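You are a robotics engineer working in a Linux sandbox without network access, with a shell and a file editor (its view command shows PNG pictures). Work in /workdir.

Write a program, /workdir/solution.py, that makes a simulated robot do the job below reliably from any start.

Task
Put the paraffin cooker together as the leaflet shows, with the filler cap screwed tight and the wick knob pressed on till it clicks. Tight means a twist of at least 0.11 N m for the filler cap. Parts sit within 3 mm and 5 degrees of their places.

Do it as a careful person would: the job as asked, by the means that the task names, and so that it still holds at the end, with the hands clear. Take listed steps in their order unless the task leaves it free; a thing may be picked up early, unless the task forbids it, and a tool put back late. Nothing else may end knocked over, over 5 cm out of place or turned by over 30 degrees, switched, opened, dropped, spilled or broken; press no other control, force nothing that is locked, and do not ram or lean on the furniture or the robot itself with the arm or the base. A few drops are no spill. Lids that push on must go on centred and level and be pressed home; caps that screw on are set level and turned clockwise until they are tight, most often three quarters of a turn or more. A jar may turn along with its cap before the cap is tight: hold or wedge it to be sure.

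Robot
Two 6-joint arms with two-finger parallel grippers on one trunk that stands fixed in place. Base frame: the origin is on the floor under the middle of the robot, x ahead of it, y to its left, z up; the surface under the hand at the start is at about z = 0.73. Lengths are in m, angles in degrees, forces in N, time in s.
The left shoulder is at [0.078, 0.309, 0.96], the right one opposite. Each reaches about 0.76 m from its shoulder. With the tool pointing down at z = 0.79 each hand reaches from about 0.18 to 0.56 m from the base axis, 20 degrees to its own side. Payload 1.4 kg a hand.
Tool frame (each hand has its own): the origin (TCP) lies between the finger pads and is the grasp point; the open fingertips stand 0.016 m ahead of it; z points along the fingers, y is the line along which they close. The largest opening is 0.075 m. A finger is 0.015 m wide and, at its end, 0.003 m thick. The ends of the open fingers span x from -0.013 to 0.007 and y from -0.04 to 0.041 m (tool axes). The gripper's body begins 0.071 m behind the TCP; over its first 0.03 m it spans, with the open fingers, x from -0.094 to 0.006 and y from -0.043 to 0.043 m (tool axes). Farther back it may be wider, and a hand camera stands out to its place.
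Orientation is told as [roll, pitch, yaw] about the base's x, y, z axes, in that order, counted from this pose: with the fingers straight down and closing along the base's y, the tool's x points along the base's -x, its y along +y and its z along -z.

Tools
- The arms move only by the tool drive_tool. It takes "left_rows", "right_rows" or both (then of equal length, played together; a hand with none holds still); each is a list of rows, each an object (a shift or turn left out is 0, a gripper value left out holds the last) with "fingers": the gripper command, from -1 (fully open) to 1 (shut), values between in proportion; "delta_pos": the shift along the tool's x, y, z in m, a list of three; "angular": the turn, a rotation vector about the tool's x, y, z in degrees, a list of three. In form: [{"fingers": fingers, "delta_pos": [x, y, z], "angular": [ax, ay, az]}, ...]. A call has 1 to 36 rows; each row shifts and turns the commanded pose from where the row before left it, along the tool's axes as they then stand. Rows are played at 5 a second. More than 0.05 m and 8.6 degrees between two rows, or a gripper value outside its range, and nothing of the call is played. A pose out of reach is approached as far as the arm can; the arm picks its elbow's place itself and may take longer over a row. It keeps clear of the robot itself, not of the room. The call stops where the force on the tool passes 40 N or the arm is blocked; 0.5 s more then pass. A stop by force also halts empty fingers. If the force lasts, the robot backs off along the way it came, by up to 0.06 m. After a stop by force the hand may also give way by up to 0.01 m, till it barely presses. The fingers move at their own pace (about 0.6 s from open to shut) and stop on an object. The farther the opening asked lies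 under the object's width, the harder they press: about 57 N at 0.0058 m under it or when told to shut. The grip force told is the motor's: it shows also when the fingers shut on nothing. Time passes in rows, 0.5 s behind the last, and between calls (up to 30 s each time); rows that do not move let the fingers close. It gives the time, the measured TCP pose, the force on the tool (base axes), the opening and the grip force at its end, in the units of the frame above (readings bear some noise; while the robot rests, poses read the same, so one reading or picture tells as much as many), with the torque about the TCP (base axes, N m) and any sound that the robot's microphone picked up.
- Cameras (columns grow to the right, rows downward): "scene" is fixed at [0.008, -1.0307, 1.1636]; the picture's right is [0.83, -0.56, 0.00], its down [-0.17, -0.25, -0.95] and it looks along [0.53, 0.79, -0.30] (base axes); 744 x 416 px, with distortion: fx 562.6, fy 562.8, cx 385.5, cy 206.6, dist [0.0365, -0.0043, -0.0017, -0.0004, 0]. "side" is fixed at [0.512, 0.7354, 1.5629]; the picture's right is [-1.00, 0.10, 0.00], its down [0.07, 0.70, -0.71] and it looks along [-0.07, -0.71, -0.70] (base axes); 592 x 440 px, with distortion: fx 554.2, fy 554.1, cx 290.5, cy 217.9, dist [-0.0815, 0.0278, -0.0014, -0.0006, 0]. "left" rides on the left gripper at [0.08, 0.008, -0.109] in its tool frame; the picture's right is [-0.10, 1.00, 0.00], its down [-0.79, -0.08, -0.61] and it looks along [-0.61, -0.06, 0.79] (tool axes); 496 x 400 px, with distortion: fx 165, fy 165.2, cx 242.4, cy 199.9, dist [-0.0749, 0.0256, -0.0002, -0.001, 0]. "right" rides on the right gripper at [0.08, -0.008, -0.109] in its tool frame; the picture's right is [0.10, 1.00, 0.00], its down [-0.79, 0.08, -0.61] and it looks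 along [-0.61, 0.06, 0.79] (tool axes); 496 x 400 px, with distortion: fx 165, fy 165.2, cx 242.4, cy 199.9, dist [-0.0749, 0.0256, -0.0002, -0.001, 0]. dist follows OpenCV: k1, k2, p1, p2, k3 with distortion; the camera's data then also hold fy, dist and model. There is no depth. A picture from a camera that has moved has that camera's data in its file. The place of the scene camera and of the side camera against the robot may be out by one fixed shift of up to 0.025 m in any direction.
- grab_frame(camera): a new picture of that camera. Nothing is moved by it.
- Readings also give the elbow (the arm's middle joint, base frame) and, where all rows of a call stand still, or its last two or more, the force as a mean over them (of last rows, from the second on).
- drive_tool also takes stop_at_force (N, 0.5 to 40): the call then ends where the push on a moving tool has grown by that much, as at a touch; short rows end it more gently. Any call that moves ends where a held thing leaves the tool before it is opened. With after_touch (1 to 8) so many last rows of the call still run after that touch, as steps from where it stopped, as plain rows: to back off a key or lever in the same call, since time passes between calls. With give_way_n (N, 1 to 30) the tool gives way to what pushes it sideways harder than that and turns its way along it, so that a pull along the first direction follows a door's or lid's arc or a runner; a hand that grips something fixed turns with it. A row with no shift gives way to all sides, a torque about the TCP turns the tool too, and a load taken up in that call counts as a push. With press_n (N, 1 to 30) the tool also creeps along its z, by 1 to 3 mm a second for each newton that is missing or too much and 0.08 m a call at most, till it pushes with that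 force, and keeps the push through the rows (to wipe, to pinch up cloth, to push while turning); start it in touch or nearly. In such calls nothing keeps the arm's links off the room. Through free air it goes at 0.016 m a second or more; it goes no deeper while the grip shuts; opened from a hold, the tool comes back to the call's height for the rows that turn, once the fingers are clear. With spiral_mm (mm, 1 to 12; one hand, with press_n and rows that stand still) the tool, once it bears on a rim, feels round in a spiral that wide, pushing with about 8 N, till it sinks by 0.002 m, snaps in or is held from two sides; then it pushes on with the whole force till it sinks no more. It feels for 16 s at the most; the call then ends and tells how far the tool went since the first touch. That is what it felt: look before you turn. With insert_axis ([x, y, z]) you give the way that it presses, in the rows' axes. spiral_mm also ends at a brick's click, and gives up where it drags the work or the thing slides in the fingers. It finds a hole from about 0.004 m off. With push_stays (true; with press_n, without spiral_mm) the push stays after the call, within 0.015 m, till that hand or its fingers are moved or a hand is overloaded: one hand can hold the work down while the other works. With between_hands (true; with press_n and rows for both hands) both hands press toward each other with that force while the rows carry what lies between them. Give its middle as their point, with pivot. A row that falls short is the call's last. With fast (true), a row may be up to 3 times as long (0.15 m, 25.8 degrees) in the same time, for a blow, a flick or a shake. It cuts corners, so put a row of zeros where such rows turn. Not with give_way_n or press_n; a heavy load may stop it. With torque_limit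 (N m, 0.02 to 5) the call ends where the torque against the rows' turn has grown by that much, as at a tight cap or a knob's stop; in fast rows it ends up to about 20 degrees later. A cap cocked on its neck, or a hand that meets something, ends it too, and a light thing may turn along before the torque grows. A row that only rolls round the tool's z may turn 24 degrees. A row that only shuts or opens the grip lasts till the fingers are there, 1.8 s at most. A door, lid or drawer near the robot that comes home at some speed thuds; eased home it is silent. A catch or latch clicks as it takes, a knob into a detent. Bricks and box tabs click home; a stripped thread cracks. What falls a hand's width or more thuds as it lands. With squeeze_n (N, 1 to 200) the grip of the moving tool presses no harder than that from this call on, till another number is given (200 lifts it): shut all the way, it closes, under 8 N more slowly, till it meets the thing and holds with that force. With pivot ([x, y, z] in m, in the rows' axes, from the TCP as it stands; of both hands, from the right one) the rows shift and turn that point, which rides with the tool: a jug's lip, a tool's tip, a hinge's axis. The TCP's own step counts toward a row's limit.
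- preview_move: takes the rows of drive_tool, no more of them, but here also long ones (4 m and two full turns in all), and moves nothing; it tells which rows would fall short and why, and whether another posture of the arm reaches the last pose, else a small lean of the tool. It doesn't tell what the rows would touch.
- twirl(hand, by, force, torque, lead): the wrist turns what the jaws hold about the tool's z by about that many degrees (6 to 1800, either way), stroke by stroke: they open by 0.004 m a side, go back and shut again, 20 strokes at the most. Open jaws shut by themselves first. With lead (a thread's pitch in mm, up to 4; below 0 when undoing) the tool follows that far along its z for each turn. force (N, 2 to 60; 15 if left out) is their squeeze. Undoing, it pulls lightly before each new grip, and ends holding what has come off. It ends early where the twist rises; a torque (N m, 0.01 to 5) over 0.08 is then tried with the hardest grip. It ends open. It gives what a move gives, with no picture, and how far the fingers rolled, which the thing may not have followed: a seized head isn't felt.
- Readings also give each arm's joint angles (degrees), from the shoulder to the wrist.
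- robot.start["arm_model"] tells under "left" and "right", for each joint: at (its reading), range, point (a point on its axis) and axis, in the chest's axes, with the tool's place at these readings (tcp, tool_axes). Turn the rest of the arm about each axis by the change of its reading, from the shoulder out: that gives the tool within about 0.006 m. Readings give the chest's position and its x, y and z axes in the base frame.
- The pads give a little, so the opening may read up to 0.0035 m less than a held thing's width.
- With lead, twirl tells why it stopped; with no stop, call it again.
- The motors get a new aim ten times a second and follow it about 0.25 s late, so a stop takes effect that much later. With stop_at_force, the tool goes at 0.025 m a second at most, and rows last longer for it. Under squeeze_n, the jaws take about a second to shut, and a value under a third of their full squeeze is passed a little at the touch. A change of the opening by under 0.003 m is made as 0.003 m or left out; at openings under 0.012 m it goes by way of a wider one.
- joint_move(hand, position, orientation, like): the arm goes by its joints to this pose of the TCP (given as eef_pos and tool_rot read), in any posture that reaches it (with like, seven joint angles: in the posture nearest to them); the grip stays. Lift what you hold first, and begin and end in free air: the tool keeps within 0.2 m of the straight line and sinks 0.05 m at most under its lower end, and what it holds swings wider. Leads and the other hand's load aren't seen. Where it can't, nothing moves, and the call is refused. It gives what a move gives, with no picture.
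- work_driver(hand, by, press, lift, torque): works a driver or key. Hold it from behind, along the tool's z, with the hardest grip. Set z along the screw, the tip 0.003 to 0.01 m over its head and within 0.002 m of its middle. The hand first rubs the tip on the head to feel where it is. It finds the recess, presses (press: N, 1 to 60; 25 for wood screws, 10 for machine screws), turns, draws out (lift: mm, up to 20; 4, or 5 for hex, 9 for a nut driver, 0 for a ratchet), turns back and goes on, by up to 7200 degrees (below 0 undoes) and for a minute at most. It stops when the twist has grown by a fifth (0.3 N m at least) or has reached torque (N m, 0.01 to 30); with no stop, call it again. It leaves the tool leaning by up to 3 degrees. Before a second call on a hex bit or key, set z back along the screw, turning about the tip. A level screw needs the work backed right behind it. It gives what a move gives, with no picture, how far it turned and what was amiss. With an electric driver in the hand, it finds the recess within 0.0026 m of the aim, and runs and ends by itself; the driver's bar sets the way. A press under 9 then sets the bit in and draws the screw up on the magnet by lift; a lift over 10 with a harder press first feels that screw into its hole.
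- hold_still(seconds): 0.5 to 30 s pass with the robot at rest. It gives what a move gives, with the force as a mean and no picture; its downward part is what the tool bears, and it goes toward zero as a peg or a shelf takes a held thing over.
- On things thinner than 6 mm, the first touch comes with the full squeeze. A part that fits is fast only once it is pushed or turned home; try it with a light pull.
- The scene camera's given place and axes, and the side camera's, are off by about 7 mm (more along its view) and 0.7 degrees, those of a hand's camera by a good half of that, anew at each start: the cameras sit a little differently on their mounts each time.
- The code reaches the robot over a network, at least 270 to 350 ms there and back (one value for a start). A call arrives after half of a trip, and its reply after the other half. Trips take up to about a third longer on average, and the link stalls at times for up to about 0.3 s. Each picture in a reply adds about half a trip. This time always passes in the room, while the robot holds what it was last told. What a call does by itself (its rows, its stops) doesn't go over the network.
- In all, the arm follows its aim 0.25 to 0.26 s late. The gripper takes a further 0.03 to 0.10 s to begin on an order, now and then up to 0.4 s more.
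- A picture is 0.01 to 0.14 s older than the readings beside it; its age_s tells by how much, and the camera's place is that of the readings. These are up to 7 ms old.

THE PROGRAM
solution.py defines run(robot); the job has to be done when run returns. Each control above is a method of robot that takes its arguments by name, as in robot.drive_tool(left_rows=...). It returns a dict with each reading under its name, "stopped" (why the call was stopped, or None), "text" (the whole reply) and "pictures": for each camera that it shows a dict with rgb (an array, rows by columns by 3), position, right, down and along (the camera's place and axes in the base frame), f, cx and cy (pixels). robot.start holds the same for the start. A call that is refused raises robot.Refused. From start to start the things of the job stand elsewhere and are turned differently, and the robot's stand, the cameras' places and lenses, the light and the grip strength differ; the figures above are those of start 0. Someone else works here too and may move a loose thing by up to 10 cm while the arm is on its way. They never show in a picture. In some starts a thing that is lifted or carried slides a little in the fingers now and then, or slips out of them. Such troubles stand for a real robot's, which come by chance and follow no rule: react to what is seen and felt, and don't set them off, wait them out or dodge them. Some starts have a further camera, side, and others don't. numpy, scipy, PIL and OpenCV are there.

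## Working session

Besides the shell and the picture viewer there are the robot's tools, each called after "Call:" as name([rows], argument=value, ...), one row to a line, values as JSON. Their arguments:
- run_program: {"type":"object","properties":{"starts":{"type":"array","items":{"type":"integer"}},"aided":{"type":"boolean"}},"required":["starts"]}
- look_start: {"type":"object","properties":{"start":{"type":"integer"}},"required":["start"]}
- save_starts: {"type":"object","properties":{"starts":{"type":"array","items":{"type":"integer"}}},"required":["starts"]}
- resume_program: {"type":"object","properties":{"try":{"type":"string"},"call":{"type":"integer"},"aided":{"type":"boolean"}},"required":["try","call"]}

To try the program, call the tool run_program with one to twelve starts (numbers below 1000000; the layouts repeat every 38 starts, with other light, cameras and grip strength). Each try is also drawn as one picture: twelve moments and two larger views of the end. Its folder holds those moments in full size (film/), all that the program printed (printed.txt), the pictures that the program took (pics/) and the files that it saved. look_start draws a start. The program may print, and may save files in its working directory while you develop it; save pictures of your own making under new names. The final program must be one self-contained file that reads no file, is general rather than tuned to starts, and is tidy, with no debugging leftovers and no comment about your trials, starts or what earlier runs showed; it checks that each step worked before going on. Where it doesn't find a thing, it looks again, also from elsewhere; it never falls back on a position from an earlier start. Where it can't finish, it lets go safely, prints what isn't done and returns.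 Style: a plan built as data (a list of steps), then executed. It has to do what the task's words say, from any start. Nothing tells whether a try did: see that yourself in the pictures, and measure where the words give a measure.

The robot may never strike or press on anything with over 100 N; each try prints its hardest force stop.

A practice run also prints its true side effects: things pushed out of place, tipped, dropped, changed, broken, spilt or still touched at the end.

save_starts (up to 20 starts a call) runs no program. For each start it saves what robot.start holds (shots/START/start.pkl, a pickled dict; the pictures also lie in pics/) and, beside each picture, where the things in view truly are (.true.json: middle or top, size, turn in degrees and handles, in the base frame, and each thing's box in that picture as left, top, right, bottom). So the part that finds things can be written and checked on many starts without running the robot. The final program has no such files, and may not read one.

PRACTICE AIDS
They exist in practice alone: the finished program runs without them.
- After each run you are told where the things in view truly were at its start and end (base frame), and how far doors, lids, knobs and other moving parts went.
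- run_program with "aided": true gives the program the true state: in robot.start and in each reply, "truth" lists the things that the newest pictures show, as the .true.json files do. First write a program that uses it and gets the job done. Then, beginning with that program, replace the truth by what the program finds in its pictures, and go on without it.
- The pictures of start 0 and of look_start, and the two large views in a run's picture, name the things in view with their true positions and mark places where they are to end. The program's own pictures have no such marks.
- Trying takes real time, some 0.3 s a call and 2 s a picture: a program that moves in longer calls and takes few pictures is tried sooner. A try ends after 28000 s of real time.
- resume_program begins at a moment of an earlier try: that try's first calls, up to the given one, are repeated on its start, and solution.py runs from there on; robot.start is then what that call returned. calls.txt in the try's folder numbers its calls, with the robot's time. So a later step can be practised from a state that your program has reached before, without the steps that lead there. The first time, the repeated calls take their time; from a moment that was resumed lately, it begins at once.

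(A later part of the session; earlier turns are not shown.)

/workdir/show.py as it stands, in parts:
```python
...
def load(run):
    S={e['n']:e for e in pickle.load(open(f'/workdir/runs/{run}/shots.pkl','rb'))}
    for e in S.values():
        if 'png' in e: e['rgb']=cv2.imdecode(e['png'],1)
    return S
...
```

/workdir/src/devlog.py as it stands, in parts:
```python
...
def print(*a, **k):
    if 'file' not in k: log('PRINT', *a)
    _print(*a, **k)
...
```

```bash
cd /workdir && for r in runs/019_* runs/020_*; do echo "## $r"; grep -A4 -E " take cooker top" $r/out.txt | grep -vE "look|^--" | cut -c1-200; done 2>&1 | head -120
```

```text
## runs/019_start199
[505]  take cooker top left lean 35 yaw 0 cost 3.3
[515]  taken [  8.6 -76.9  19.9] lag [-1.6  1.5  0. ] F [ 0.3  0.5 -3. ] Mz 0.03 open 41.5 top[-1,4,11]/-11
[515]  set_down tank [0. 0. 0.]
## runs/019_start201
[522]  take cooker top right lean 35 yaw 0 cost 3.4
[533]  taken [10.5 77.  19.5] lag [-2.3 -2.3 -0.4] F [-1.1 -1.7 -2.5] Mz 0.01 open 42.8 top[-2,-3,10]/0
[533]  set_down tank [0. 0. 0.]
[543]  take cooker top right lean 35 yaw 0 cost 3.4
[554]  taken [ 8.9 76.9 19.8] lag [-2.9 -3.6 -0.8] F [ 1.3  1.5 -3.4] Mz -0.01 open 42.8 top[-2,-5,10]/-2
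## runs/019_start202
[572]  take cooker top right lean 28 yaw 15 cost 3.2
[584]  taken [ 7.4 76.9 20.2] lag [-0.9 -1.4  0.1] F [-0.3 -1.2 -2.3] Mz -0.01 open 41.5 top[-1,-2,12]/-1
[584]  set_down tank [0. 0. 0.]
## runs/019_start203
[5934]  take cooker top right lean 48 yaw 45 cost 4.0
[5946]  taken [ 12.4 -76.8  17.1] lag [-4.1 -1.2 -3. ] F [ 1.8  2.1 -3.8] Mz -0.03 open 41.6 top[-7,-4,8]/0
[5946]  set_down tank [0. 0. 0.]
[5956]  take cooker top right lean 48 yaw 45 cost 4.0
[5968]  taken [ 11.3 -76.9  15.6] lag [-3.3 -1.3 -2.9] F [-0.3 -0.2 -4.2] Mz 0.01 open 42.2 top[-7,-4,8]/-0
## runs/019_start206
[605]  take cooker top right lean 48 yaw 45 cost 3.8
[616]  taken [ 13.  -77.   17.5] lag [-3.3  0.1 -2.3] F [ 1.4  0.5 -1.3] Mz 0.00 open 42.8 top[-4,0,9]/5
[616]  set_down tank [0. 0. 0.]
## runs/019_start208
[473]  take cooker top right lean 35 yaw 0 cost 3.4
[486]  taken [ 7.8 77.1 18.8] lag [-2.  -1.3 -0.1] F [-1.  -0.7 -3.7] Mz 0.01 open 42.8 top[-1,-2,11]/3
[486]  set_down tank [0. 0. 0.]
## runs/019_start209
## runs/019_start211
[623]  take cooker top right lean 48 yaw 60 cost 4.0
[637]  taken [ 12.7 -76.9  17.7] lag [-3.  -1.9 -1.5] F [-1.4 -1.  -3. ] Mz -0.01 open 41.8 top[-2,-3,10]/2
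[637]  set_down tank [0. 0. 0.]
[664]  take cooker top right lean 35 yaw 0 cost 3.4
[674]  taken [10.3 77.  19.7] lag [-2.  -2.4  0.7] F [ 1.   1.4 -3.3] Mz 0.02 open 41.8 top[-2,-3,12]/26
[674]  set_down tank [0. 0. 0.]
## runs/019_start216
[565]  take cooker top right lean 35 yaw 45 cost 3.3
[577]  taken [  8.7 -76.9  20.1] lag [-1.9  0.5 -1. ] F [ 0.  -0.7 -2.7] Mz -0.01 open 42.6 top[-1,0,11]/6
[577]  set_down tank [0. 0. 0.]
[604]  take cooker top right lean 20 yaw 75 cost 3.0
[613]    SAYS stopped in row 4 (right hand): the held thing left the tool; the commanded pose is now the measured one
[613] PRINT put in cooker top: the cooker top slipped out of the fingers; trying again
[621]  take cooker top right lean 20 yaw 60 cost 3.1
[632]  taken [ 4.8 77.1 20.8] lag [ 0.4 -1.5  0.1] F [-0.8 -0.8 -2.9] Mz 0.01 open 41.3 top[1,-2,12]/22
## runs/019_start219
[493]  take cooker top right lean 35 yaw 15 cost 3.4
[504]  taken [ 9.1 77.  18.2] lag [-1.1 -2.7 -1.7] F [-0.6 -0.4 -2.9] Mz 0.00 open 42.5 top[1,-4,10]/1
[504]  set_down tank [0. 0. 0.]
[636]  take cooker top right lean 28 yaw 45 cost 3.1
[646]  taken [  7.8 -77.   21. ] lag [-0.5 -0.4  0.8] F [ 1.   0.9 -2.2] Mz 0.00 open 42.5 top[-1,-1,12]/6
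[646]  set_down tank [0. 0. 0.]
## runs/019_start223
[475]  take cooker top left lean 28 yaw 0 cost 3.3
[485]  taken [ 6.6 76.9 21.9] lag [-0.  -1.1 -0.5] F [-1.5  0.6 -2.7] Mz -0.01 open 42.2 top[1,0,11]/5
[485]  set_down tank [0. 0. 0.]
## runs/019_start225
[551]  take cooker top left lean 35 yaw 345 cost 3.5
[561]  taken [  7.  -77.   18.5] lag [-0.1  0.8 -0.8] F [ 0.6 -0.1 -3.1] Mz -0.03 open 42.9 top[0,0,11]/-3
[561]  set_down tank [0. 0. 0.]
## runs/020_start107
[502]  take cooker top right lean 42 yaw 60 cost 3.5
[513]  taken [  9.4 -77.   18.5] lag [-2.6 -1.7 -1.1] F [ 0.6  1.1 -2.6] Mz 0.01 open 42.2 top[-2,-1,10]/-0
[513]  set_down tank [0. 0. 0.]
## runs/020_start202
[505]  take cooker top right lean 28 yaw 60 cost 3.2
[516]  taken [  6.  -76.9  20.9] lag [-1.8 -0.6  0.6] F [-0.4 -1.1 -2.9] Mz 0.06 open 41.8 top[-2,-2,12]/-1
[516]  set_down tank [0. 0. 0.]
[526]  take cooker top right lean 28 yaw 15 cost 3.3
[537]  taken [ 5.4 77.  19.2] lag [ 1.1 -2.1  1.8] F [ 2.6  2.9 -3.7] Mz -0.04 open 41.8 top[1,-2,13]/0
## runs/020_start203
[487]  take cooker top right lean 48 yaw 45 cost 4.0
[499]  taken [ 11.9 -76.8  17.4] lag [-2.8 -1.8 -2.3] F [ 1.4  1.3 -3.3] Mz 0.02 open 41.6 top[-1,-4,9]/-0
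[499]  set_down tank [0. 0. 0.]
[509]  take cooker top right lean 48 yaw 60 cost 4.1
[520]  taken [ 13.2 -76.9  17.9] lag [-3.5 -1.9 -2.6] F [ 2.9  1.3 -4.4] Mz 0.00 open 41.6 top[-3,-5,8]/1
## runs/020_start206
[524]  take cooker top right lean 42 yaw 0 cost 3.7
[537]  taken [10.  76.9 18.5] lag [-2.8 -3.1 -2.8] F [-0.7 -0.2 -2.8] Mz 0.01 open 42.5 top[-4,-3,8]/5
[537]  set_down tank [0. 0. 0.]
## runs/020_start209
[492]  take cooker top right lean 42 yaw 60 cost 3.6
[503]  taken [ 11.6 -76.8  19.6] lag [-1.8 -1.4 -1.8] F [ 3.   3.1 -3.6] Mz 0.00 open 41.1 top[-1,-2,10]/4
[503]  set_down tank [0. 0. 0.]
## runs/020_start211
[496]  take cooker top right lean 48 yaw 60 cost 4.0
[509]  taken [ 12.9 -76.9  16.3] lag [-0.  -1.5 -0.8] F [-0.2  0.2 -2. ] Mz -0.10 open 41.8 top[2,-2,11]/2
[509]  set_down tank [0. 0. 0.]
[519]  take cooker top left lean 48 yaw 345 cost 4.1
[529]  taken [ 11.9 -76.9  17.9] lag [-0.5  1.   0.1] F [ 1.4 -0.5 -3.2] Mz 0.03 open 41.5 top[0,2,11]/3
## runs/020_start216
[523]  take cooker top right lean 35 yaw 45 cost 3.3
[535]  taken [  9.4 -76.9  20.4] lag [-2.3  0.2 -0.6] F [ 1.   0.7 -3.1] Mz 0.03 open 42.6 top[-1,0,11]/6
[535]  set_down tank [0. 0. 0.]
## runs/020_start52
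[603]  take cooker top left lean 42 yaw 300 cost 3.6
[613]  taken [10.8 76.9 18.2] lag [-3.1  0.3 -0.8] F [ 0.4  0.  -2.8] Mz 0.01 open 42.0 top[-3,0,10]/-3
[613]  set_down tank [0. 0. 0.]
## runs/020_start60
[529]  take cooker top left lean 28 yaw 0 cost 3.3
[539]  taken [  7.9 -76.9  21.2] lag [-1.1  1.1 -0.3] F [ 1.2  0.2 -2.2] Mz 0.01 open 42.0 top[0,2,11]/-4
[539]  set_down tank [0. 0. 0.]
[565]  take cooker top left lean 28 yaw 345 cost 3.2
[575]  taken [  7.2 -77.   20.9] lag [-0.3  1.6  0.2] F [ 1.   0.  -3.2] Mz -0.01 open 42.4 top[-1,4,12]/12
[575]  set_down tank [0. 0. 0.]
## runs/020_start83
[483]  take cooker top left lean 28 yaw 0 cost 3.3
[493]  taken [  6.9 -77.   21.1] lag [-0.7  1.4 -0.1] F [ 0.7 -0.6 -2.6] Mz -0.02 open 42.2 top[1,2,11]/-4
[493]  set_down tank [0. 0. 0.]
```

```bash
cd /workdir && cat sec.sh show.py t56.py; ls runs/020_start202 runs/020_start202/film; cat shots/0/*.true.json 2>/dev/null | head -60
```

```text
#!/bin/bash
# sec.sh run from to [width] : log lines with call numbers in a range, compressed
awk -v a=$2 -v b=$3 '{n=substr($1,2)+0} n>=a && n<=b' runs/$1/out.txt | sed 's/the force on the tool changed by as much as was asked.*/FORCE/; s/; the commanded pose is now the measured one//; s/  */ /g; s/\[ /[/g' | cut -c1-${4:-170}
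"""show.py run thing width n1 n2 ... : zoomed overlays of logged shots ('-' as thing: whole picture)"""
import sys,pickle,glob
exec(''.join(open(f'/workdir/src/{f}.py').read() for f in 'geom shape view hand parts arm track motion'.split()))
np.set_printoptions(precision=1,suppress=True,linewidth=200)
_d=open('/workdir/dev.py').read();exec(_d[_d.index('def virtual'):_d.index('def truth')])
KN={'tank':TANK,'leg rack':RACK,'filler strainer':STRAINER,'wick knob':KNOB,'filler cap':CAP,'wick carrier':CARRIER,'inner flame tube':INNER_TUBE,'outer flame tube':OUTER_TUBE,'burner jacket':JACKET,'flame spreader':SPREADER,'cooker top':TOP,'pot stand':POT_STAND,**{f'leg {i}':LEG for i in range(1,5)}}
def load(run):
    S={e['n']:e for e in pickle.load(open(f'/workdir/runs/{run}/shots.pkl','rb'))}
    for e in S.values():
        if 'png' in e: e['rgb']=cv2.imdecode(e['png'],1)
    return S
def picture(e):
    T=e['told'];return Picture(dict(rgb=e['rgb'],f=e['focal'][0],fy=e['focal'][1],cx=e['centre'][0],cy=e['centre'][1],dist=e['dist'],position=T[:3,3],right=T[:3,0],down=T[:3,1],along=T[:3,2]))
def pts(e,sp=.004):
    out=[]
    for n,W in e['things'].items():
        if n not in KN: continue
        E=edge_points(KN[n].solids,(inverse(W)@e['cam'])[:3,3],sp);P=apply(W,E[:,:3]);k=np.ones(len(P),bool)
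        for m,V in e['things'].items():
            if m!=n and m in KN and len(P): k&=~hidden(KN[m].solids,apply(inverse(V),apply(W,E[:,:3]+4e-4*E[:,6:9])),(inverse(V)@e['cam'])[:3,3])
        out.append((P[k&(apply(inverse(e['cam']),P)[:,2]>.02)],(0,255,255)))
    return out
def zoom(e,name,W,N=420,dots=True):
    p=picture(e)
    if name=='-':
        im=cv2.resize(e['rgb'][...,::-1],None,fx=1.5,fy=1.5,interpolation=cv2.INTER_CUBIC)
        for P,c in pts(e,.008) if dots else ():
            for a in (p.project(apply(inverse(e['cam']),P))+.5)*1.5-.5:
                if np.abs(a).max()<1e4: cv2.circle(im,tuple((a*16).astype(int).tolist()),10,c,-1,cv2.LINE_AA,4)
        im=im[::-1,::-1].copy()
    else:
        n=[k for k in e['things'] if name in k]
        at=apply(e['things'][n[0]],KN[n[0]].middle) if n else np.array([t['centre'] for t in e['truth'] if name in t['name']][0])
        im=virtual(p,e['cam'],at,W,N,pts(e) if dots else (),.8)
    cv2.putText(im,f"{e['n']} {e['hand']}",(3,14),0,.5,(255,255,0),1);return im
if __name__=='__main__':
    ims=[]
    for spec in sys.argv[2:]:
        run,name,W,ns=spec.split(':');S=load(run)
        for n in ns.split(','): ims.append(zoom(S[int(n.rstrip('n'))],name,float(W)/1000,dots=not n.endswith('n')))
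    grid(ims,int(sys.argv[1]))
"""pot stand against the top in the last pictures"""
exec(open('rebuild.py').read())
import re
for s in (199,201,202,203,206,208,211,216,219,223,225):
    run=f'019_start{s}';S=shots_of(run);ns=sorted(k for k in S if 'cam' in S[k])[-3:];o=[]
    for n in ns:
        job,hand,T=rebuild(S,n);family(job);p,top=T['pot stand'],T['cooker top'];shot=shot_of(job,S[n]);b=(p.place-job.tank.place)*1000
        job.tracker.loosen(job.tank,spread_of(2,1,.3,1));job.tracker.loosen(p,spread_of(2.5,0.5*(n!=ns[-1]),.5*(n!=ns[-1]),1))
        f=[job.follow(shot,x) for x in (top,job.tank,p)]
        o.append(f"{b[:2].round(1)}>{((p.place-top.place)*1000)[:2].round(1)} "+'/'.join(f'{x.quality:.2f}'[1:] for x in f))
    tr={t['name']:np.array(t['centre']) for t in S[ns[-1]]['truth']}
    print(s,' | '.join(o),'TRUE',((tr['pot stand']-tr['cooker top'])*1000)[:2].round(1),((tr['pot stand']-tr['cooker tank'])*1000)[:2].round(1))
runs/020_start202:
calls.txt
film
film.png
out.txt
pics
printed.txt
shots.pkl
solution.py

runs/020_start202/film:
00_0s.png
01_37s.png
02_90s.png
03_128s.png
04_188s.png
05_271s.png
06_342s.png
07_474s.png
08_652s.png
09_852s.png
10_948s.png
11_1073s.png
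```

```bash
cd /workdir && ./sec.sh 020_start202 505 540 200; echo; ./sec.sh 020_start203 487 520 200; echo; ./sec.sh 020_start211 496 520; sed -n 510,520p runs/020_start202/calls.txt | cut -c1-250; cat runs/020_start202/printed.txt | tail -20
```

```text
[505] seen [0.62, 0.51]
[505] look 505 left tank:191/0.58/0.7 tank~:192/0.59/0.6 leg4:72/0.51/0.4 leg4:51/0.62/1.2
[505] TRUE leg 4 [-57. 56.] 50 tilt 0 yaw -31.0 tank[-2,-1,0]/0
[505] == put in cooker top t 900 real 1362
[505] take cooker top right lean 28 yaw 60 cost 3.2
[509] look 509 right top:190/0.59/1.4 top~:190/0.58/1.0
[512] look 512 right top:168/0.55/1.4 top~:168/0.55/0.2
[516] taken [6. -76.9 20.9] lag [-1.8 -0.6 0.6] F [-0.4 -1.1 -2.9] Mz 0.06 open 41.8 top[-2,-2,12]/-1
[516] set_down tank [0. 0. 0.]
[517] SAYS stopped in row 6 (right hand): the held thing left the tool
[517] PRINT put in cooker top: the cooker top slipped out of the fingers; trying again
[517] LOOK FOR cooker top
[526] found [0.4 0.1 0.7] top[0,0,0]/-0
[526] take cooker top right lean 28 yaw 15 cost 3.3
[526] look 526 left top:165/0.67/1.2 top:181/0.67/2.2 top:157/0.64/0.5
[530] look 530 right top:214/0.59/2.4 top~:214/0.59/1.3 tank:41/0.52/1.9
[533] look 533 right top:182/0.50/0.9 top~:187/0.49/0.8 tank:26/0.46/1.4
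[537] taken [5.4 77. 19.2] lag [1.1 -2.1 1.8] F [2.6 2.9 -3.7] Mz -0.04 open 41.8 top[1,-2,13]/0
[537] set_down tank [0. 0. 0.]
[539] look 539 right tank:155/0.51/0.9 tank~:155/0.52/0.5 top:167/0.53/4.4 top~:168/0.52/1.6 stand:285/0.74/2.1

[487] seen [0.5, 0.4]
[487] look 487 left tank:157/0.52/1.8 tank~:151/0.52/0.6 leg4:70/0.40/1.9 leg4:55/0.50/1.0
[487] TRUE leg 4 [-56. 57.] 50 tilt 0 yaw -45.0 tank[0,-2,0]/0
[487] == put in cooker top t 856 real 1315
[487] take cooker top right lean 48 yaw 45 cost 4.0
[492] look 492 right top:191/0.59/2.0 top~:191/0.60/1.2
[495] look 495 right top:116/0.56/1.6 top~:115/0.55/1.2
[499] taken [11.9 -76.8 17.4] lag [-2.8 -1.8 -2.3] F [1.4 1.3 -3.3] Mz 0.02 open 41.6 top[-1,-4,9]/-0
[499] set_down tank [0. 0. 0.]
[500] SAYS stopped in row 4 (right hand): the held thing left the tool
[500] PRINT put in cooker top: the cooker top slipped out of the fingers; trying again
[500] LOOK FOR cooker top
[509] found [0.6 0.1 0.7] top[1,-2,0]/1
[509] take cooker top right lean 48 yaw 60 cost 4.1
[509] look 509 left top:165/0.66/0.7 top:157/0.66/2.0 top:154/0.68/1.6
[513] look 513 right top:192/0.61/1.0 top~:192/0.61/0.9
[516] look 516 right top:112/0.53/2.0 top~:115/0.52/1.1
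[520] taken [13.2 -76.9 17.9] lag [-3.5 -1.9 -2.6] F [2.9 1.3 -4.4] Mz 0.00 open 41.6 top[-3,-5,8]/1
[520] set_down tank [0. 0. 0.]

[496] seen [0.68, 0.61]
[496] look 496 left tank:161/0.61/0.8 tank~:155/0.59/0.7 leg4:71/0.61/0.4 leg4:55/0.68/1.1
[496] TRUE leg 4 [-57. 56.] 50 tilt 0 yaw -44.0 tank[1,1,0]/1
[496] == put in cooker top t 872 real 1343
[496] take cooker top right lean 48 yaw 60 cost 4.0
[501] look 501 right top:188/0.54/3.7 top~:188/0.53/1.2
[505] look 505 right top:75/0.44/0.7 top~:77/0.46/0.6
[509] taken [12.9 -76.9 16.3] lag [-0. -1.5 -0.8] F [-0.2 0.2 -2. ] Mz -0.10 open 41.8 top[2,-2,11]/2
[509] set_down tank [0. 0. 0.]
[510] SAYS stopped in row 4 (right hand): the held thing left the tool
[510] PRINT put in cooker top: the cooker top slipped out of the fingers; trying again
[510] LOOK FOR cooker top
[519] found [0.6 0.1 0.7] top[1,1,0]/3
[519] take cooker top left lean 48 yaw 345 cost 4.1
[519] look 519 left top:178/0.69/1.1 top:163/0.61/2.5 top:161/0.68/1.1 top:163/0.60/2.6
510 919.6 s drive_tool
511 922.0 s drive_tool
512 922.3 s grab_frame
513 923.6 s drive_tool
514 925.5 s drive_tool
515 927.1 s drive_tool
516 928.6 s drive_tool
517 930.7 s drive_tool
518 932.8 s drive_tool
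519 935.2 s drive_tool
520 935.7 s grab_frame
put in cooker top: the cooker top slipped out of the fingers; trying again
```

```bash
cd /workdir && for r in runs/019_* runs/020_*; do echo "## $r $(grep -c 'left the tool' $r/out.txt)"; grep -E "PRINT" $r/out.txt | cut -c1-150 | sort | uniq -c | sort -k2 | head -12; done
```

```text
## runs/019_start199 0
## runs/019_start201 1
      1 [255] PRINT put in outer flame tube: the outer flame tube is not where it was; trying again
      1 [534] PRINT put in cooker top: the cooker top slipped out of the fingers; trying again
## runs/019_start202 0
## runs/019_start203 1
      1 [1210] PRINT put in leg 1: the leg 1 does not go into its place; trying again
      1 [1405] PRINT put in leg 1: the leg 1 does not go into its place; trying again
      1 [185] PRINT put in wick knob: the wick knob does not go into its place; trying again
      1 [1989] PRINT put in leg 1: the leg 1 does not go into its place; trying again
      1 [2577] PRINT put in leg 1: the leg 1 does not go into its place; trying again
      1 [3030] PRINT put in leg 2: the leg 2 does not go into its place; trying again
      1 [3614] PRINT put in leg 2: the leg 2 does not go into its place; trying again
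      1 [4197] PRINT put in leg 2: the leg 2 does not go into its place; trying again
      1 [4779] PRINT put in leg 2: the leg 2 does not go into its place; trying again
      1 [5367] PRINT put in leg 2: the leg 2 does not go into its place; trying again
      1 [5947] PRINT put in cooker top: the cooker top slipped out of the fingers; trying again
      1 [624] PRINT put in leg 1: the leg 1 does not go into its place; trying again
## runs/019_start206 0
## runs/019_start208 0
## runs/019_start209 0
      1 [491] PRINT put in leg 2: the leg 2 does not go into its place; trying again
      1 [652] PRINT put in leg 2: the leg 2 is not seen in its place; trying again
      1 [678] PRINT put in leg 2: the fingers missed the leg 2; trying again
      1 [690] PRINT put in leg 2: the fingers missed the leg 2; trying again
      1 [693] PRINT put in leg 2: the leg 2 is out of reach; trying again
      1 [696] PRINT Stopped: the leg 2 is out of reach. Not done: put in leg 2, put in leg 3, put in leg 4, put in cooker top, put in pot stand
      2 [696] PRINT put in leg 2: the leg 2 is out of reach; trying again
## runs/019_start211 0
      1 [361] PRINT put in inner flame tube: the inner flame tube does not go into its place; trying again
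      1 [650] PRINT put in cooker top: the top's sockets are not to be seen; trying again
## runs/019_start216 1
      1 [589] PRINT put in cooker top: the top's sockets are not to be seen; trying again
      1 [613] PRINT put in cooker top: the cooker top slipped out of the fingers; trying again
      1 [661] PRINT put in pot stand: the pot stand is not where it was; trying again
## runs/019_start219 0
      1 [624] PRINT put in cooker top: the cooker top does not go into its place; trying again
## runs/019_start223 0
      1 [309] PRINT put in flame spreader: the flame spreader is not where it was; trying again
## runs/019_start225 0
      1 [304] PRINT put in burner jacket: the burner jacket is not where it was; trying again
## runs/020_start107 0
      1 [203] PRINT put in wick carrier: the wick carrier is not where it was; trying again
## runs/020_start202 1
      1 [517] PRINT put in cooker top: the cooker top slipped out of the fingers; trying again
## runs/020_start203 1
      1 [500] PRINT put in cooker top: the cooker top slipped out of the fingers; trying again
## runs/020_start206 0
## runs/020_start209 0
      1 [560] PRINT put in pot stand: the pot stand is off centre; trying again
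      1 [590] PRINT put in pot stand: the pot stand is off centre; trying again
      1 [620] PRINT put in pot stand: the pot stand is off centre; trying again
      1 [650] PRINT put in pot stand: the pot stand is off centre; trying again
## runs/020_start211 1
      1 [510] PRINT put in cooker top: the cooker top slipped out of the fingers; trying again
      1 [585] PRINT put in pot stand: the pot stand is off centre; trying again
## runs/020_start216 0
## runs/020_start52 0
      1 [399] PRINT put in burner jacket: the pot stand is not where it was; trying again
## runs/020_start60 0
      1 [552] PRINT put in cooker top: the top's sockets are not to be seen; trying again
      1 [632] PRINT put in pot stand: the pot stand is off centre; trying again
      1 [662] PRINT put in pot stand: the pot stand is off centre; trying again
## runs/020_start83 0
      1 [549] PRINT put in pot stand: the pot stand is off centre; trying again
```

```bash
cd /workdir && grep -H -E "left the tool" runs/*/out.txt | awk -F: '{print $1}' | sort | uniq -c; grep -H -E "slipped out" runs/*/out.txt | sed 's/runs\///; s/\/out.txt//' | cut -c1-130 | head -50; ls runs | wc -l
```

```text
      1 runs/007_start2/out.txt
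      6 runs/009_start2/out.txt
      2 runs/009_start6/out.txt
      1 runs/009_start8/out.txt
      1 runs/010_start7/out.txt
      1 runs/013_start42/out.txt
      1 runs/013_start72/out.txt
      2 runs/013_start75/out.txt
      1 runs/017_start100/out.txt
      1 runs/017_start52/out.txt
      1 runs/017_start60/out.txt
      1 runs/019_start201/out.txt
      1 runs/019_start203/out.txt
      1 runs/019_start216/out.txt
      1 runs/020_start202/out.txt
      1 runs/020_start203/out.txt
      1 runs/020_start211/out.txt
010_start7:[437] PRINT put in cooker top: the cooker top slipped out of the fingers; trying again
013_start42:[220] PRINT put in inner flame tube: the inner flame tube slipped out of the fingers; trying again
013_start72:[408] PRINT put in flame spreader: the flame spreader slipped out of the fingers; trying again
013_start75:[335] PRINT put in burner jacket: the burner jacket slipped out of the fingers; trying again
013_start75:[552] PRINT put in pot stand: the pot stand slipped out of the fingers; trying again
017_start100:[294] PRINT put in outer flame tube: the outer flame tube slipped out of the fingers; trying again
017_start52:[377] PRINT put in burner jacket: the burner jacket slipped out of the fingers; trying again
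017_start60:[221] PRINT put in wick carrier: the wick carrier slipped out of the fingers; trying again
019_start201:[534] PRINT put in cooker top: the cooker top slipped out of the fingers; trying again
019_start203:[5947] PRINT put in cooker top: the cooker top slipped out of the fingers; trying again
019_start216:[613] PRINT put in cooker top: the cooker top slipped out of the fingers; trying again
020_start202:[517] PRINT put in cooker top: the cooker top slipped out of the fingers; trying again
020_start203:[500] PRINT put in cooker top: the cooker top slipped out of the fingers; trying again
020_start211:[510] PRINT put in cooker top: the cooker top slipped out of the fingers; trying again
76
```

```bash
cd /workdir && export OMP_NUM_THREADS=1 && python3 show.py 4 020_start202:top:260:512,539 020_start203:top:260:495,522 020_start211:top:260:505 020_start60:top:260:535,541 020_start83:top:260:495 2>&1 | tail -3; python3 - <<'E'
import pickle
for r in ('020_start202','020_start203','020_start211','020_start60','020_start83'):
    S=pickle.load(open(f'/workdir/runs/{r}/shots.pkl','rb'))
    print(r,[(e['n'],[ (t['tilt']) for t in e['truth'] if t['name']=='cooker top']) for e in S if 485<e['n']<600])
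E
```

```text
020_start202 [(487, [0]), (505, [0]), (509, [0]), (512, [0]), (520, [0]), (524, [0]), (526, [0]), (530, [0]), (533, [0]), (539, [1]), (543, [0]), (547, [0]), (562, [0]), (565, [0]), (568, [0]), (574, [0]), (577, [0]), (591, [0]), (592, [0])]
020_start203 [(487, [0]), (492, [0]), (495, [0]), (503, [0]), (507, [0]), (509, [0]), (513, [0]), (516, [0]), (522, [2]), (526, [0]), (530, [0]), (545, [0]), (548, [0]), (551, [0]), (557, [0]), (560, [0]), (574, [0]), (575, [0])]
020_start211 [(496, [0]), (501, [0]), (505, [0]), (513, [0]), (517, [0]), (519, [0]), (522, [0]), (525, [0]), (531, [2]), (535, [0]), (539, [1]), (554, [0]), (558, [0]), (561, [0]), (567, [0]), (570, [0]), (584, [0]), (585, [0]), (588, [0]), (591, [0]), (597, [0])]
020_start60 [(496, [0]), (499, [0]), (503, [0]), (508, [0]), (511, [0]), (529, [0]), (532, [0]), (535, [0]), (541, [7]), (546, [7]), (548, [7]), (550, [7]), (552, [7]), (555, [3]), (559, [2]), (568, [0]), (571, [0]), (577, [3]), (581, [1]), (586, [1])]
020_start83 [(486, [0]), (489, [0]), (495, [1]), (499, [0]), (503, [0]), (518, [0]), (522, [0]), (525, [0]), (531, [0]), (534, [0]), (548, [0]), (549, [0]), (552, [0]), (555, [0]), (561, [0]), (564, [0]), (578, [0]), (579, [0])]
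```

View /workdir/v/a.png

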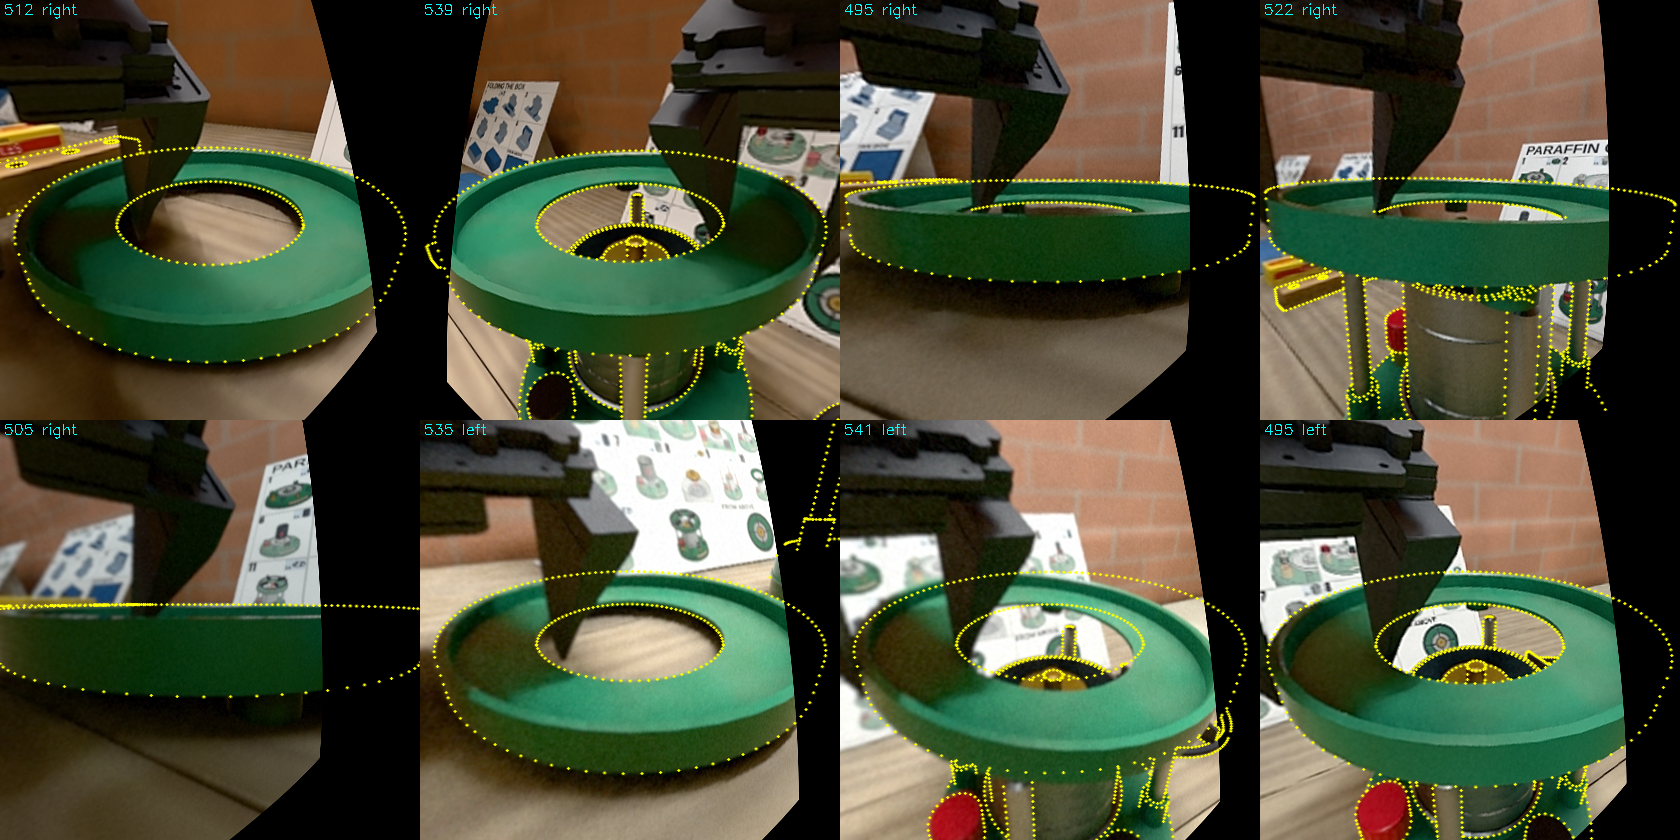

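```bash
cd /workdir && cat src/x5.py; for r in 010_start7 013_start42 013_start72 013_start75 017_start100 017_start52 017_start60; do echo "## $r $(grep -c squeeze_n runs/$r/solution.py)"; grep -B3 "left the tool" runs/$r/out.txt | cut -c1-170; done
```

```text
RNG = np.random.default_rng(); DROPS = {s.name: 1 for s in PLAN if s.kind and s.name not in ('leg 2', 'leg 4', 'cooker top', 'pot stand')}
_sd = Handling.set_down
def _drop(self, hand, seat):
    p = hand.held
    if seat.base is self.tank and DROPS.get(p.name, 0) > 0:
        DROPS[p.name] -= 1
        seats = self.free_seats(p, p.place, True)[:12]; room = self.room(hand)
        for k in range(3000):
            s = seats[RNG.integers(len(seats))]; tilt = RNG.uniform(55, 125) * DEG * (1 - k / 6000)
            T = turned(s.frame(p.kind.size + RNG.uniform(0.0, 0.04)), RNG.uniform(0, 6.3)) @ frame(R=rot_y(tilt) @ rot_z(RNG.uniform(0, 6.3))) @ frame(-p.kind.middle) @ inverse(p.pose)
            if np.isfinite(hand.strain(room, [T], hand.laden(0.075, p.kind, p.pose), 5)):
                try: self.park(self.other(hand)); self.go(hand, T)
                except NoWay: continue
                break
        log(' DROP', p.name, pose_of(p))
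        hand.jaws(min(hand.opening + 0.02, WIDEST)); hand.held = None; p.lose(fell=True)
        raise Trouble('dropped on purpose')
    return _sd(self, hand, seat)
Handling.set_down = _drop
@experiment
def run(robot):
    job = Job(Counted(robot)); job.take_stock()
    for step in PLAN:
        if step.action == 'screw' or step.name in ('cooker top', 'pot stand', 'leg 4'): continue
        try: job.carry_out(step)
        except Trouble as t:
            p = next(p for p in job.parts if p.name == step.name) if any(p.name == step.name for p in job.parts) else None
            log('FAILED', step.name, t, p and true_pose(p))
            if p and p.lost: job.parts.remove(p)
            try: job.free_hands()
            except Trouble: pass
## 010_start7 0
[432]    look 432 left top:117/0.66/1.4 top~:117/0.66/0.8
[436]  taken [  7.  -76.9  21.5] lag [-0.7  1.3 -0.5] F [ 2.4 -0.2 -2.4] Mz -0.03 open 42.5 top[-3,0,11]/-4
[436]  set_down tank [0. 0. 0.]
[437]    SAYS heard: thud | stopped in row 10 (left hand): the held thing left the tool; the commanded pose is now the measured one
## 013_start42 0
[215]    look 215 right inner:162/0.63/0.7 inner~:162/0.63/0.6 outer:227/0.70/0.8 sprea:51/0.66/1.2 stand:93/0.74/2.0
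[219]  taken [ 9.6 -0.2 65.8] lag [-0.7  0.3 -1.3] F [-1.   0.4 -0.9] Mz 0.00 open 35.3 inner[4,11,11]
[219]  set_down tank [0. 0. 0.]
[220]    SAYS stopped in row 15 (right hand): the held thing left the tool; the commanded pose is now the measured one
## 013_start72 0
[404]    look 404 right sprea:66/0.52/0.6 sprea~:67/0.52/0.3 stand:267/0.71/1.5
[407]  taken [ 3.2  0.  31. ] lag [-0.4 -0.5 -1.6] F [-0.5  0.  -1.4] Mz 0.00 open 11.6 sprea[0,1,10]
[407]  set_down tank [0. 0. 0.]
[408]    SAYS heard: thud | stopped in row 15 (right hand): the held thing left the tool; the commanded pose is now the measured one
## 013_start75 0
[330]    look 330 right jacke:274/0.63/1.0 jacke~:273/0.63/0.6
[334]  taken [38.2 48.7 81.3] lag [ 0.5 -0.5  0.2] F [ 0.5  1.  -2.5] Mz 0.04 open 3.1 jacke[-3,-3,12]
[334]  set_down tank [0. 0. 0.]
[335]    SAYS stopped in row 5 (right hand): the held thing left the tool; the commanded pose is now the measured one
--
[547]    look 547 right stand:435/0.65/1.1 stand~:435/0.65/0.5
[551]  taken [48.6 -0.   3.7] lag [-0.4  0.6 -0. ] F [-1.5  0.8 -3.3] Mz 0.02 open 5.9 stand[-3,-1,12]/-0
[551]  set_down tank [0. 0. 0.]
[552]    SAYS stopped in row 4 (right hand): the held thing left the tool; the commanded pose is now the measured one
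## 017_start100 0
[290]    look 290 right outer:252/0.57/1.9 outer~:252/0.57/1.8 sprea:77/0.64/0.8 stand:100/0.73/1.4
[293]  taken [30.1  0.  62.8] lag [-0.5  0.7 -1.4] F [ 0.9 -0.1 -1.4] Mz -0.04 open 57.4 outer[1,0,10]
[293]  set_down tank [0. 0. 0.]
[294]    SAYS heard: thud | stopped in row 9 (right hand): the held thing left the tool; the commanded pose is now the measured one
## 017_start52 0
[372]    look 372 right jacke:147/0.60/1.7 jacke~:147/0.61/1.4 stand:52/0.63/1.8
[376]  taken [ 70.6 -48.4  53.3] lag [-2.8  2.  -1.2] F [ 4.3 -0.5 -2.2] Mz 0.00 open 4.1 jacke[-1,3,11]
[376]  set_down tank [0. 0. 0.]
[377]    SAYS stopped in row 5 (right hand): the held thing left the tool; the commanded pose is now the measured one
## 017_start60 0
[217]    look 217 right carri:204/0.48/0.7 carri~:204/0.48/0.5 tank:101/0.54/1.0 outer:108/0.60/1.3 stand:203/0.71/1.2
[220]  taken [21.9  0.1 38.9] lag [-0.7 -0.3 -1.2] F [ 0.4  0.2 -1.3] Mz -0.03 open 42.8 carri[1,-1,11]
[220]  set_down tank [0. 0. 0.]
[221]    SAYS heard: thud | stopped in row 9 (right hand): the held thing left the tool; the commanded pose is now the measured one
```

```bash
cd /workdir && python3 - <<'E'
import pickle, numpy as np
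for r,a,b in (('020_start202',512,526),('020_start203',495,509),('020_start211',505,519),('019_start201',529,543),('019_start203',5942,5956),('019_start216',608,621)):
    S=pickle.load(open(f'/workdir/runs/{r}/shots.pkl','rb'))
    o=[]
    for e in S:
        if a-2<=e['n']<=b:
            for t in e['truth']:
                if t['name']=='cooker top': o.append((e['n'],np.round(np.array(t['centre'])*1000).tolist(),t['yaw']))
    print(r,o[0],o[-1])
E
```

```text
020_start202 (512, [439.0, 84.0, 744.0], -89.0) (526, [443.0, 93.0, 744.0], -90.0)
020_start203 (495, [587.0, 83.0, 744.0], -90.0) (509, [602.0, 78.0, 744.0], -91.0)
020_start211 (505, [555.0, 113.0, 744.0], -92.0) (519, [575.0, 108.0, 744.0], -93.0)
019_start201 (529, [501.0, 98.0, 744.0], -90.0) (543, [499.0, 99.0, 744.0], -88.0)
019_start203 (5942, [587.0, 84.0, 744.0], -90.0) (5956, [599.0, 80.0, 744.0], -90.0)
019_start216 (607, [314.0, 37.0, 744.0], -23.0) (621, [305.0, 47.0, 744.0], -22.0)
```

```bash
cd /workdir && ls runs | tr '\n' ' '; diff runs/017_start52/solution.py runs/020_start52/solution.py | grep -E '^[<>]' | cut -c1-170 | grep -n -iE "jaws|grip|lift|squeeze|finger" | head -40; for r in runs/013_* runs/014_* runs/015_* runs/016_* runs/017_* runs/018_*; do echo "$r $(grep -c ' taken' $r/out.txt) $(grep PRINT $r/out.txt | cut -d: -f2- | sed 's/; trying again//' | sort | uniq -c | tr '\n' ';' | tr -s ' ' | cut -c1-200)"; done
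```

```text
003_start0 004_start2 004_start36 004_start4 005_start0 006_start2 006_start32 007_start2 007_start36 007_start37 007_start6 007_start7 007_start8 008_start6 009_start2 009_start6 009_start8 010_start2 010_start36 010_start37 010_start6 010_start7 010_start8 011_start34 011_start37 012_start37 013_start42 013_start43 013_start48 013_start52 013_start53 013_start55 013_start60 013_start61 013_start63 013_start65 013_start72 013_start75 014_start43 015_start65 016_start65 017_start100 017_start101 017_start107 017_start43 017_start48 017_start52 017_start60 017_start61 017_start65 017_start83 018_start43 018_start48 018_start65 019_start199 019_start201 019_start202 019_start203 019_start206 019_start208 019_start209 019_start211 019_start216 019_start219 019_start223 019_start225 020_start107 020_start202 020_start203 020_start206 020_start209 020_start211 020_start216 020_start52 020_start60 020_start83 12:> FINGERTIP = np.array([(FINGER_FRONT, 0, 16), (FINGER[0, 1], 0, 16)]) * MM
13:<         corners = np.array([(FINGER_FRONT, 0, 16), (FINGER[0, 1], 0, 16)]) * MM
15:>         height = self.tip - ((FINGERTIP - PINCH) @ R[2]).min()
17:>     """How a part can lie: `tilts` of its axis in degrees, and `grips` whose `tip` is the pinch's place on the axis.
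24:>     def __init__(self, tilts=(), spare=0, grips=(), reversible=False, marks=(), rim=0):
25:>         self.tilts, self.spare, self.grips = np.array([0, *tilts]) * DEG, spare * DEG, grips
32:<     def __init__(self, radius, height, solids, spots=(), bulk=None, slabs=(), grips=(), keyed=False):
33:>     def __init__(self, radius, height, solids, spots=(), bulk=None, slabs=(), grips=(), falls=Falls(), keyed=False):
34:<         self.solids, self.grips, self.keyed = solids, grips, keyed
35:>         self.solids, self.grips, self.falls, self.keyed = solids, grips, falls, keyed
63:<                                '.S.Scc..')], ring(9, 31, LIGHT), grips=[Grip(24, 22.5)])
64:< KNOB = Kind(15, 19, [puck(14.4, 19)], ring(9, 15, DARK), grips=[Grip(30, 4)])
65:< CAP = Kind(17, 23, [puck(16.7, 23)], ring(11, 19, RED), grips=[Grip(34, 5)])
67:>                 bulk=[(0, 0, 0, 8.5, 0, 22), (0, 0, 0, 12, 22, 32)], grips=[Grip(24, 22.5)],
68:>                 falls=Falls((81.5, 180), 10, [Grip(24, 27)]))
69:> KNOB = Kind(15, 19, [puck(14.4, 19)], ring(9, 15, DARK), grips=[Grip(30, 4)],
70:>             falls=Falls((90, 180), 24, [Grip(30, 9.5)], rim=2.8))
71:> CAP = Kind(17, 23, [puck(16.7, 23)], ring(11, 19, RED), grips=[Grip(34, 5)],
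72:>            falls=Falls((90, 180), 24, [Grip(34, 11.5)], rim=12.8))
73:<                ring(20.4, 37, LIGHT), grips=[Grip(45, 27)])
74:< INNER_TUBE = Kind(18, 85, [tube(14.6, 17.8, 85)], ring(12, 70, DARK), grips=[Grip(36, 50)])
75:< OUTER_TUBE = Kind(30, 84, [tube(26.8, 29.9, 84)], ring(24, 70, DARK), grips=[Grip(60, 52)])
76:>                ring(20.4, 37, LIGHT), grips=[Grip(45, 27)],
77:>                falls=Falls((90, 180), 20, [Grip(45, 19)],
80:> INNER_TUBE = Kind(18, 85, [tube(14.6, 17.8, 85)], ring(12, 70, DARK), grips=[Grip(36, 50)],
81:>                   falls=Falls((90,), 8, [Grip(36, 44), Grip(36, 67)], reversible=True))
82:> OUTER_TUBE = Kind(30, 84, [tube(26.8, 29.9, 84)], ring(24, 70, DARK), grips=[Grip(60, 52)],
83:>                   falls=Falls((90,), 14, [Grip(60, 44), Grip(60, 67)], reversible=True))
84:<               grips=[Grip(3, 72, gap=6, aside=y) for y in (-48.5, 48.5)])
85:>               grips=[Grip(3, 72, gap=6, aside=y) for y in (-48.5, 48.5)],
86:>               falls=Falls((90,), 20, [Grip(5.5, z, gap=9, ahead=x, aside=y) for z, x in ((86, 0), (78, 12), (93, 0))
88:<                 bulk=[(0, 0, 0, 24, 0, 12.5), (0, 0, 0, 6, 0, 27)], grips=[Grip(12, 15)])
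89:< LEG = Kind(6, 125, [rod()], grips=[Grip(12, 98)])
90:>                 bulk=[(0, 0, 0, 13, 0, 10), (0, 0, 0, 24, 10, 12.5), (0, 0, 0, 6, 0, 27)], grips=[Grip(12, 15)],
91:>                 falls=Falls((141, 180), 66, [Grip(47, 11.4)], rim=13))
92:> LEG = Kind(6, 125, [rod()], grips=[Grip(12, 98)], falls=Falls((90,), 0, [Grip(12, 108)], reversible=True))
153:<         self.held = self.grip = None
160:<             if self.held is not None and opening is None and not self.grip.holds(self.opening):
161:>             if self.held is not None and opening is None and not self.way.grip.holds(self.opening):
360:>             if thing.kind.falls.grips:
runs/013_start42 5  6 the inner flame tube is not to be found; 1 the inner flame tube is not to be found. Not done: put in inner flame tube, put in outer flame tube, put in burner jacket, put in flame spreader, put in l
runs/013_start43 2  1 the fingers met something on the way down to the wick knob; 1 the tank is not where it was. Not done: put in wick knob, click wick knob, put in filler cap, screw filler cap, put in wick carrier, pu
runs/013_start48 14 
runs/013_start52 1  7 no hand can bring the wick knob to its place; 1 no hand can bring the wick knob to its place. Not done: put in wick knob, click wick knob, put in filler cap, screw filler cap, put in wick carrier, 
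runs/013_start53 14  1 no hand can bring the filler cap to its place;
runs/013_start55 2  7 no hand can bring the filler cap to its place; 1 no hand can bring the filler cap to its place. Not done: put in filler cap, screw filler cap, put in wick carrier, put in inner flame tube, put in o
runs/013_start60 2  6 no hand can bring the filler cap to its place; 1 the filler cap is not where it was; 1 the filler cap is not where it was. Not done: put in filler cap, screw filler cap, put in wick carrier, put in
runs/013_start61 15  1 the cooker top is not where it was; 1 the top's sockets are not to be seen; 1 the wick knob is not where it was;
runs/013_start63 0  1 the filler strainer is not where it was; 6 the filler strainer is out of reach; 1 the filler strainer is out of reach. Not done: put in filler strainer, put in wick knob, click wick knob, put in fi
runs/013_start65 2  5 the knob did not click; 1 the knob did not click. Not done: click wick knob, put in filler cap, screw filler cap, put in wick carrier, put in inner flame tube, put in outer flame tube, put in burne
runs/013_start72 10  1 the fingers met something on the way down to the flame spreader; 3 the fingers missed the flame spreader; 1 the fingers missed the flame spreader. Not done: put in flame spreader, put in leg 1, put
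runs/013_start75 16  1 the burner jacket slipped out of the fingers; 1 the pot stand slipped out of the fingers;
runs/014_start43  
runs/015_start65 0 
runs/016_start65 0 
runs/017_start100 15  1 the outer flame tube slipped out of the fingers;
runs/017_start101 14 
runs/017_start107 14  1 the tank is not to be found; 2 the tank is not where it was;
runs/017_start43 15 
runs/017_start48 15 
runs/017_start52 8  6 the burner jacket is not to be found; 1 the burner jacket is not to be found. Not done: put in burner jacket, put in flame spreader, put in leg 1, put in leg 2, put in leg 3, put in leg 4, put in c
runs/017_start60 5  6 the wick carrier is not to be found; 1 the wick carrier is not to be found. Not done: put in wick carrier, put in inner flame tube, put in outer flame tube, put in burner jacket, put in flame sprea
runs/017_start61 15  1 the filler strainer is not where it was; 1 the leg 2 is not where it was; 1 the outer flame tube does not go into its place; 1 the wick knob is not where it was;
runs/017_start65 14 
runs/017_start83 18  1 the tank is not to be found; 2 the tank is not where it was; 7 the top's sockets are not to be seen; 1 the top's sockets are not to be seen. Not done: put in cooker top, put in pot stand;
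runs/018_start43 49  10 dropped on purpose; 6 the fallen filler strainer cannot be taken where it lies; 5 the filler cap is not where it was; 1 the flame spreader is not where it was; 6 the knob did not click; 1 the leg 
runs/018_start48 67  10 dropped on purpose; 4 no hand can bring the flame spreader to its place; 6 the fallen filler cap cannot be taken where it lies; 6 the fallen inner flame tube cannot be taken where it lies; 1 the f
runs/018_start65 40  10 dropped on purpose; 6 the fallen outer flame tube cannot be taken where it lies; 6 the filler cap does not go into its place;grep: runs/014_start43/out.txt: No such file or directory
grep: runs/014_start43/out.txt: No such file or directory
```

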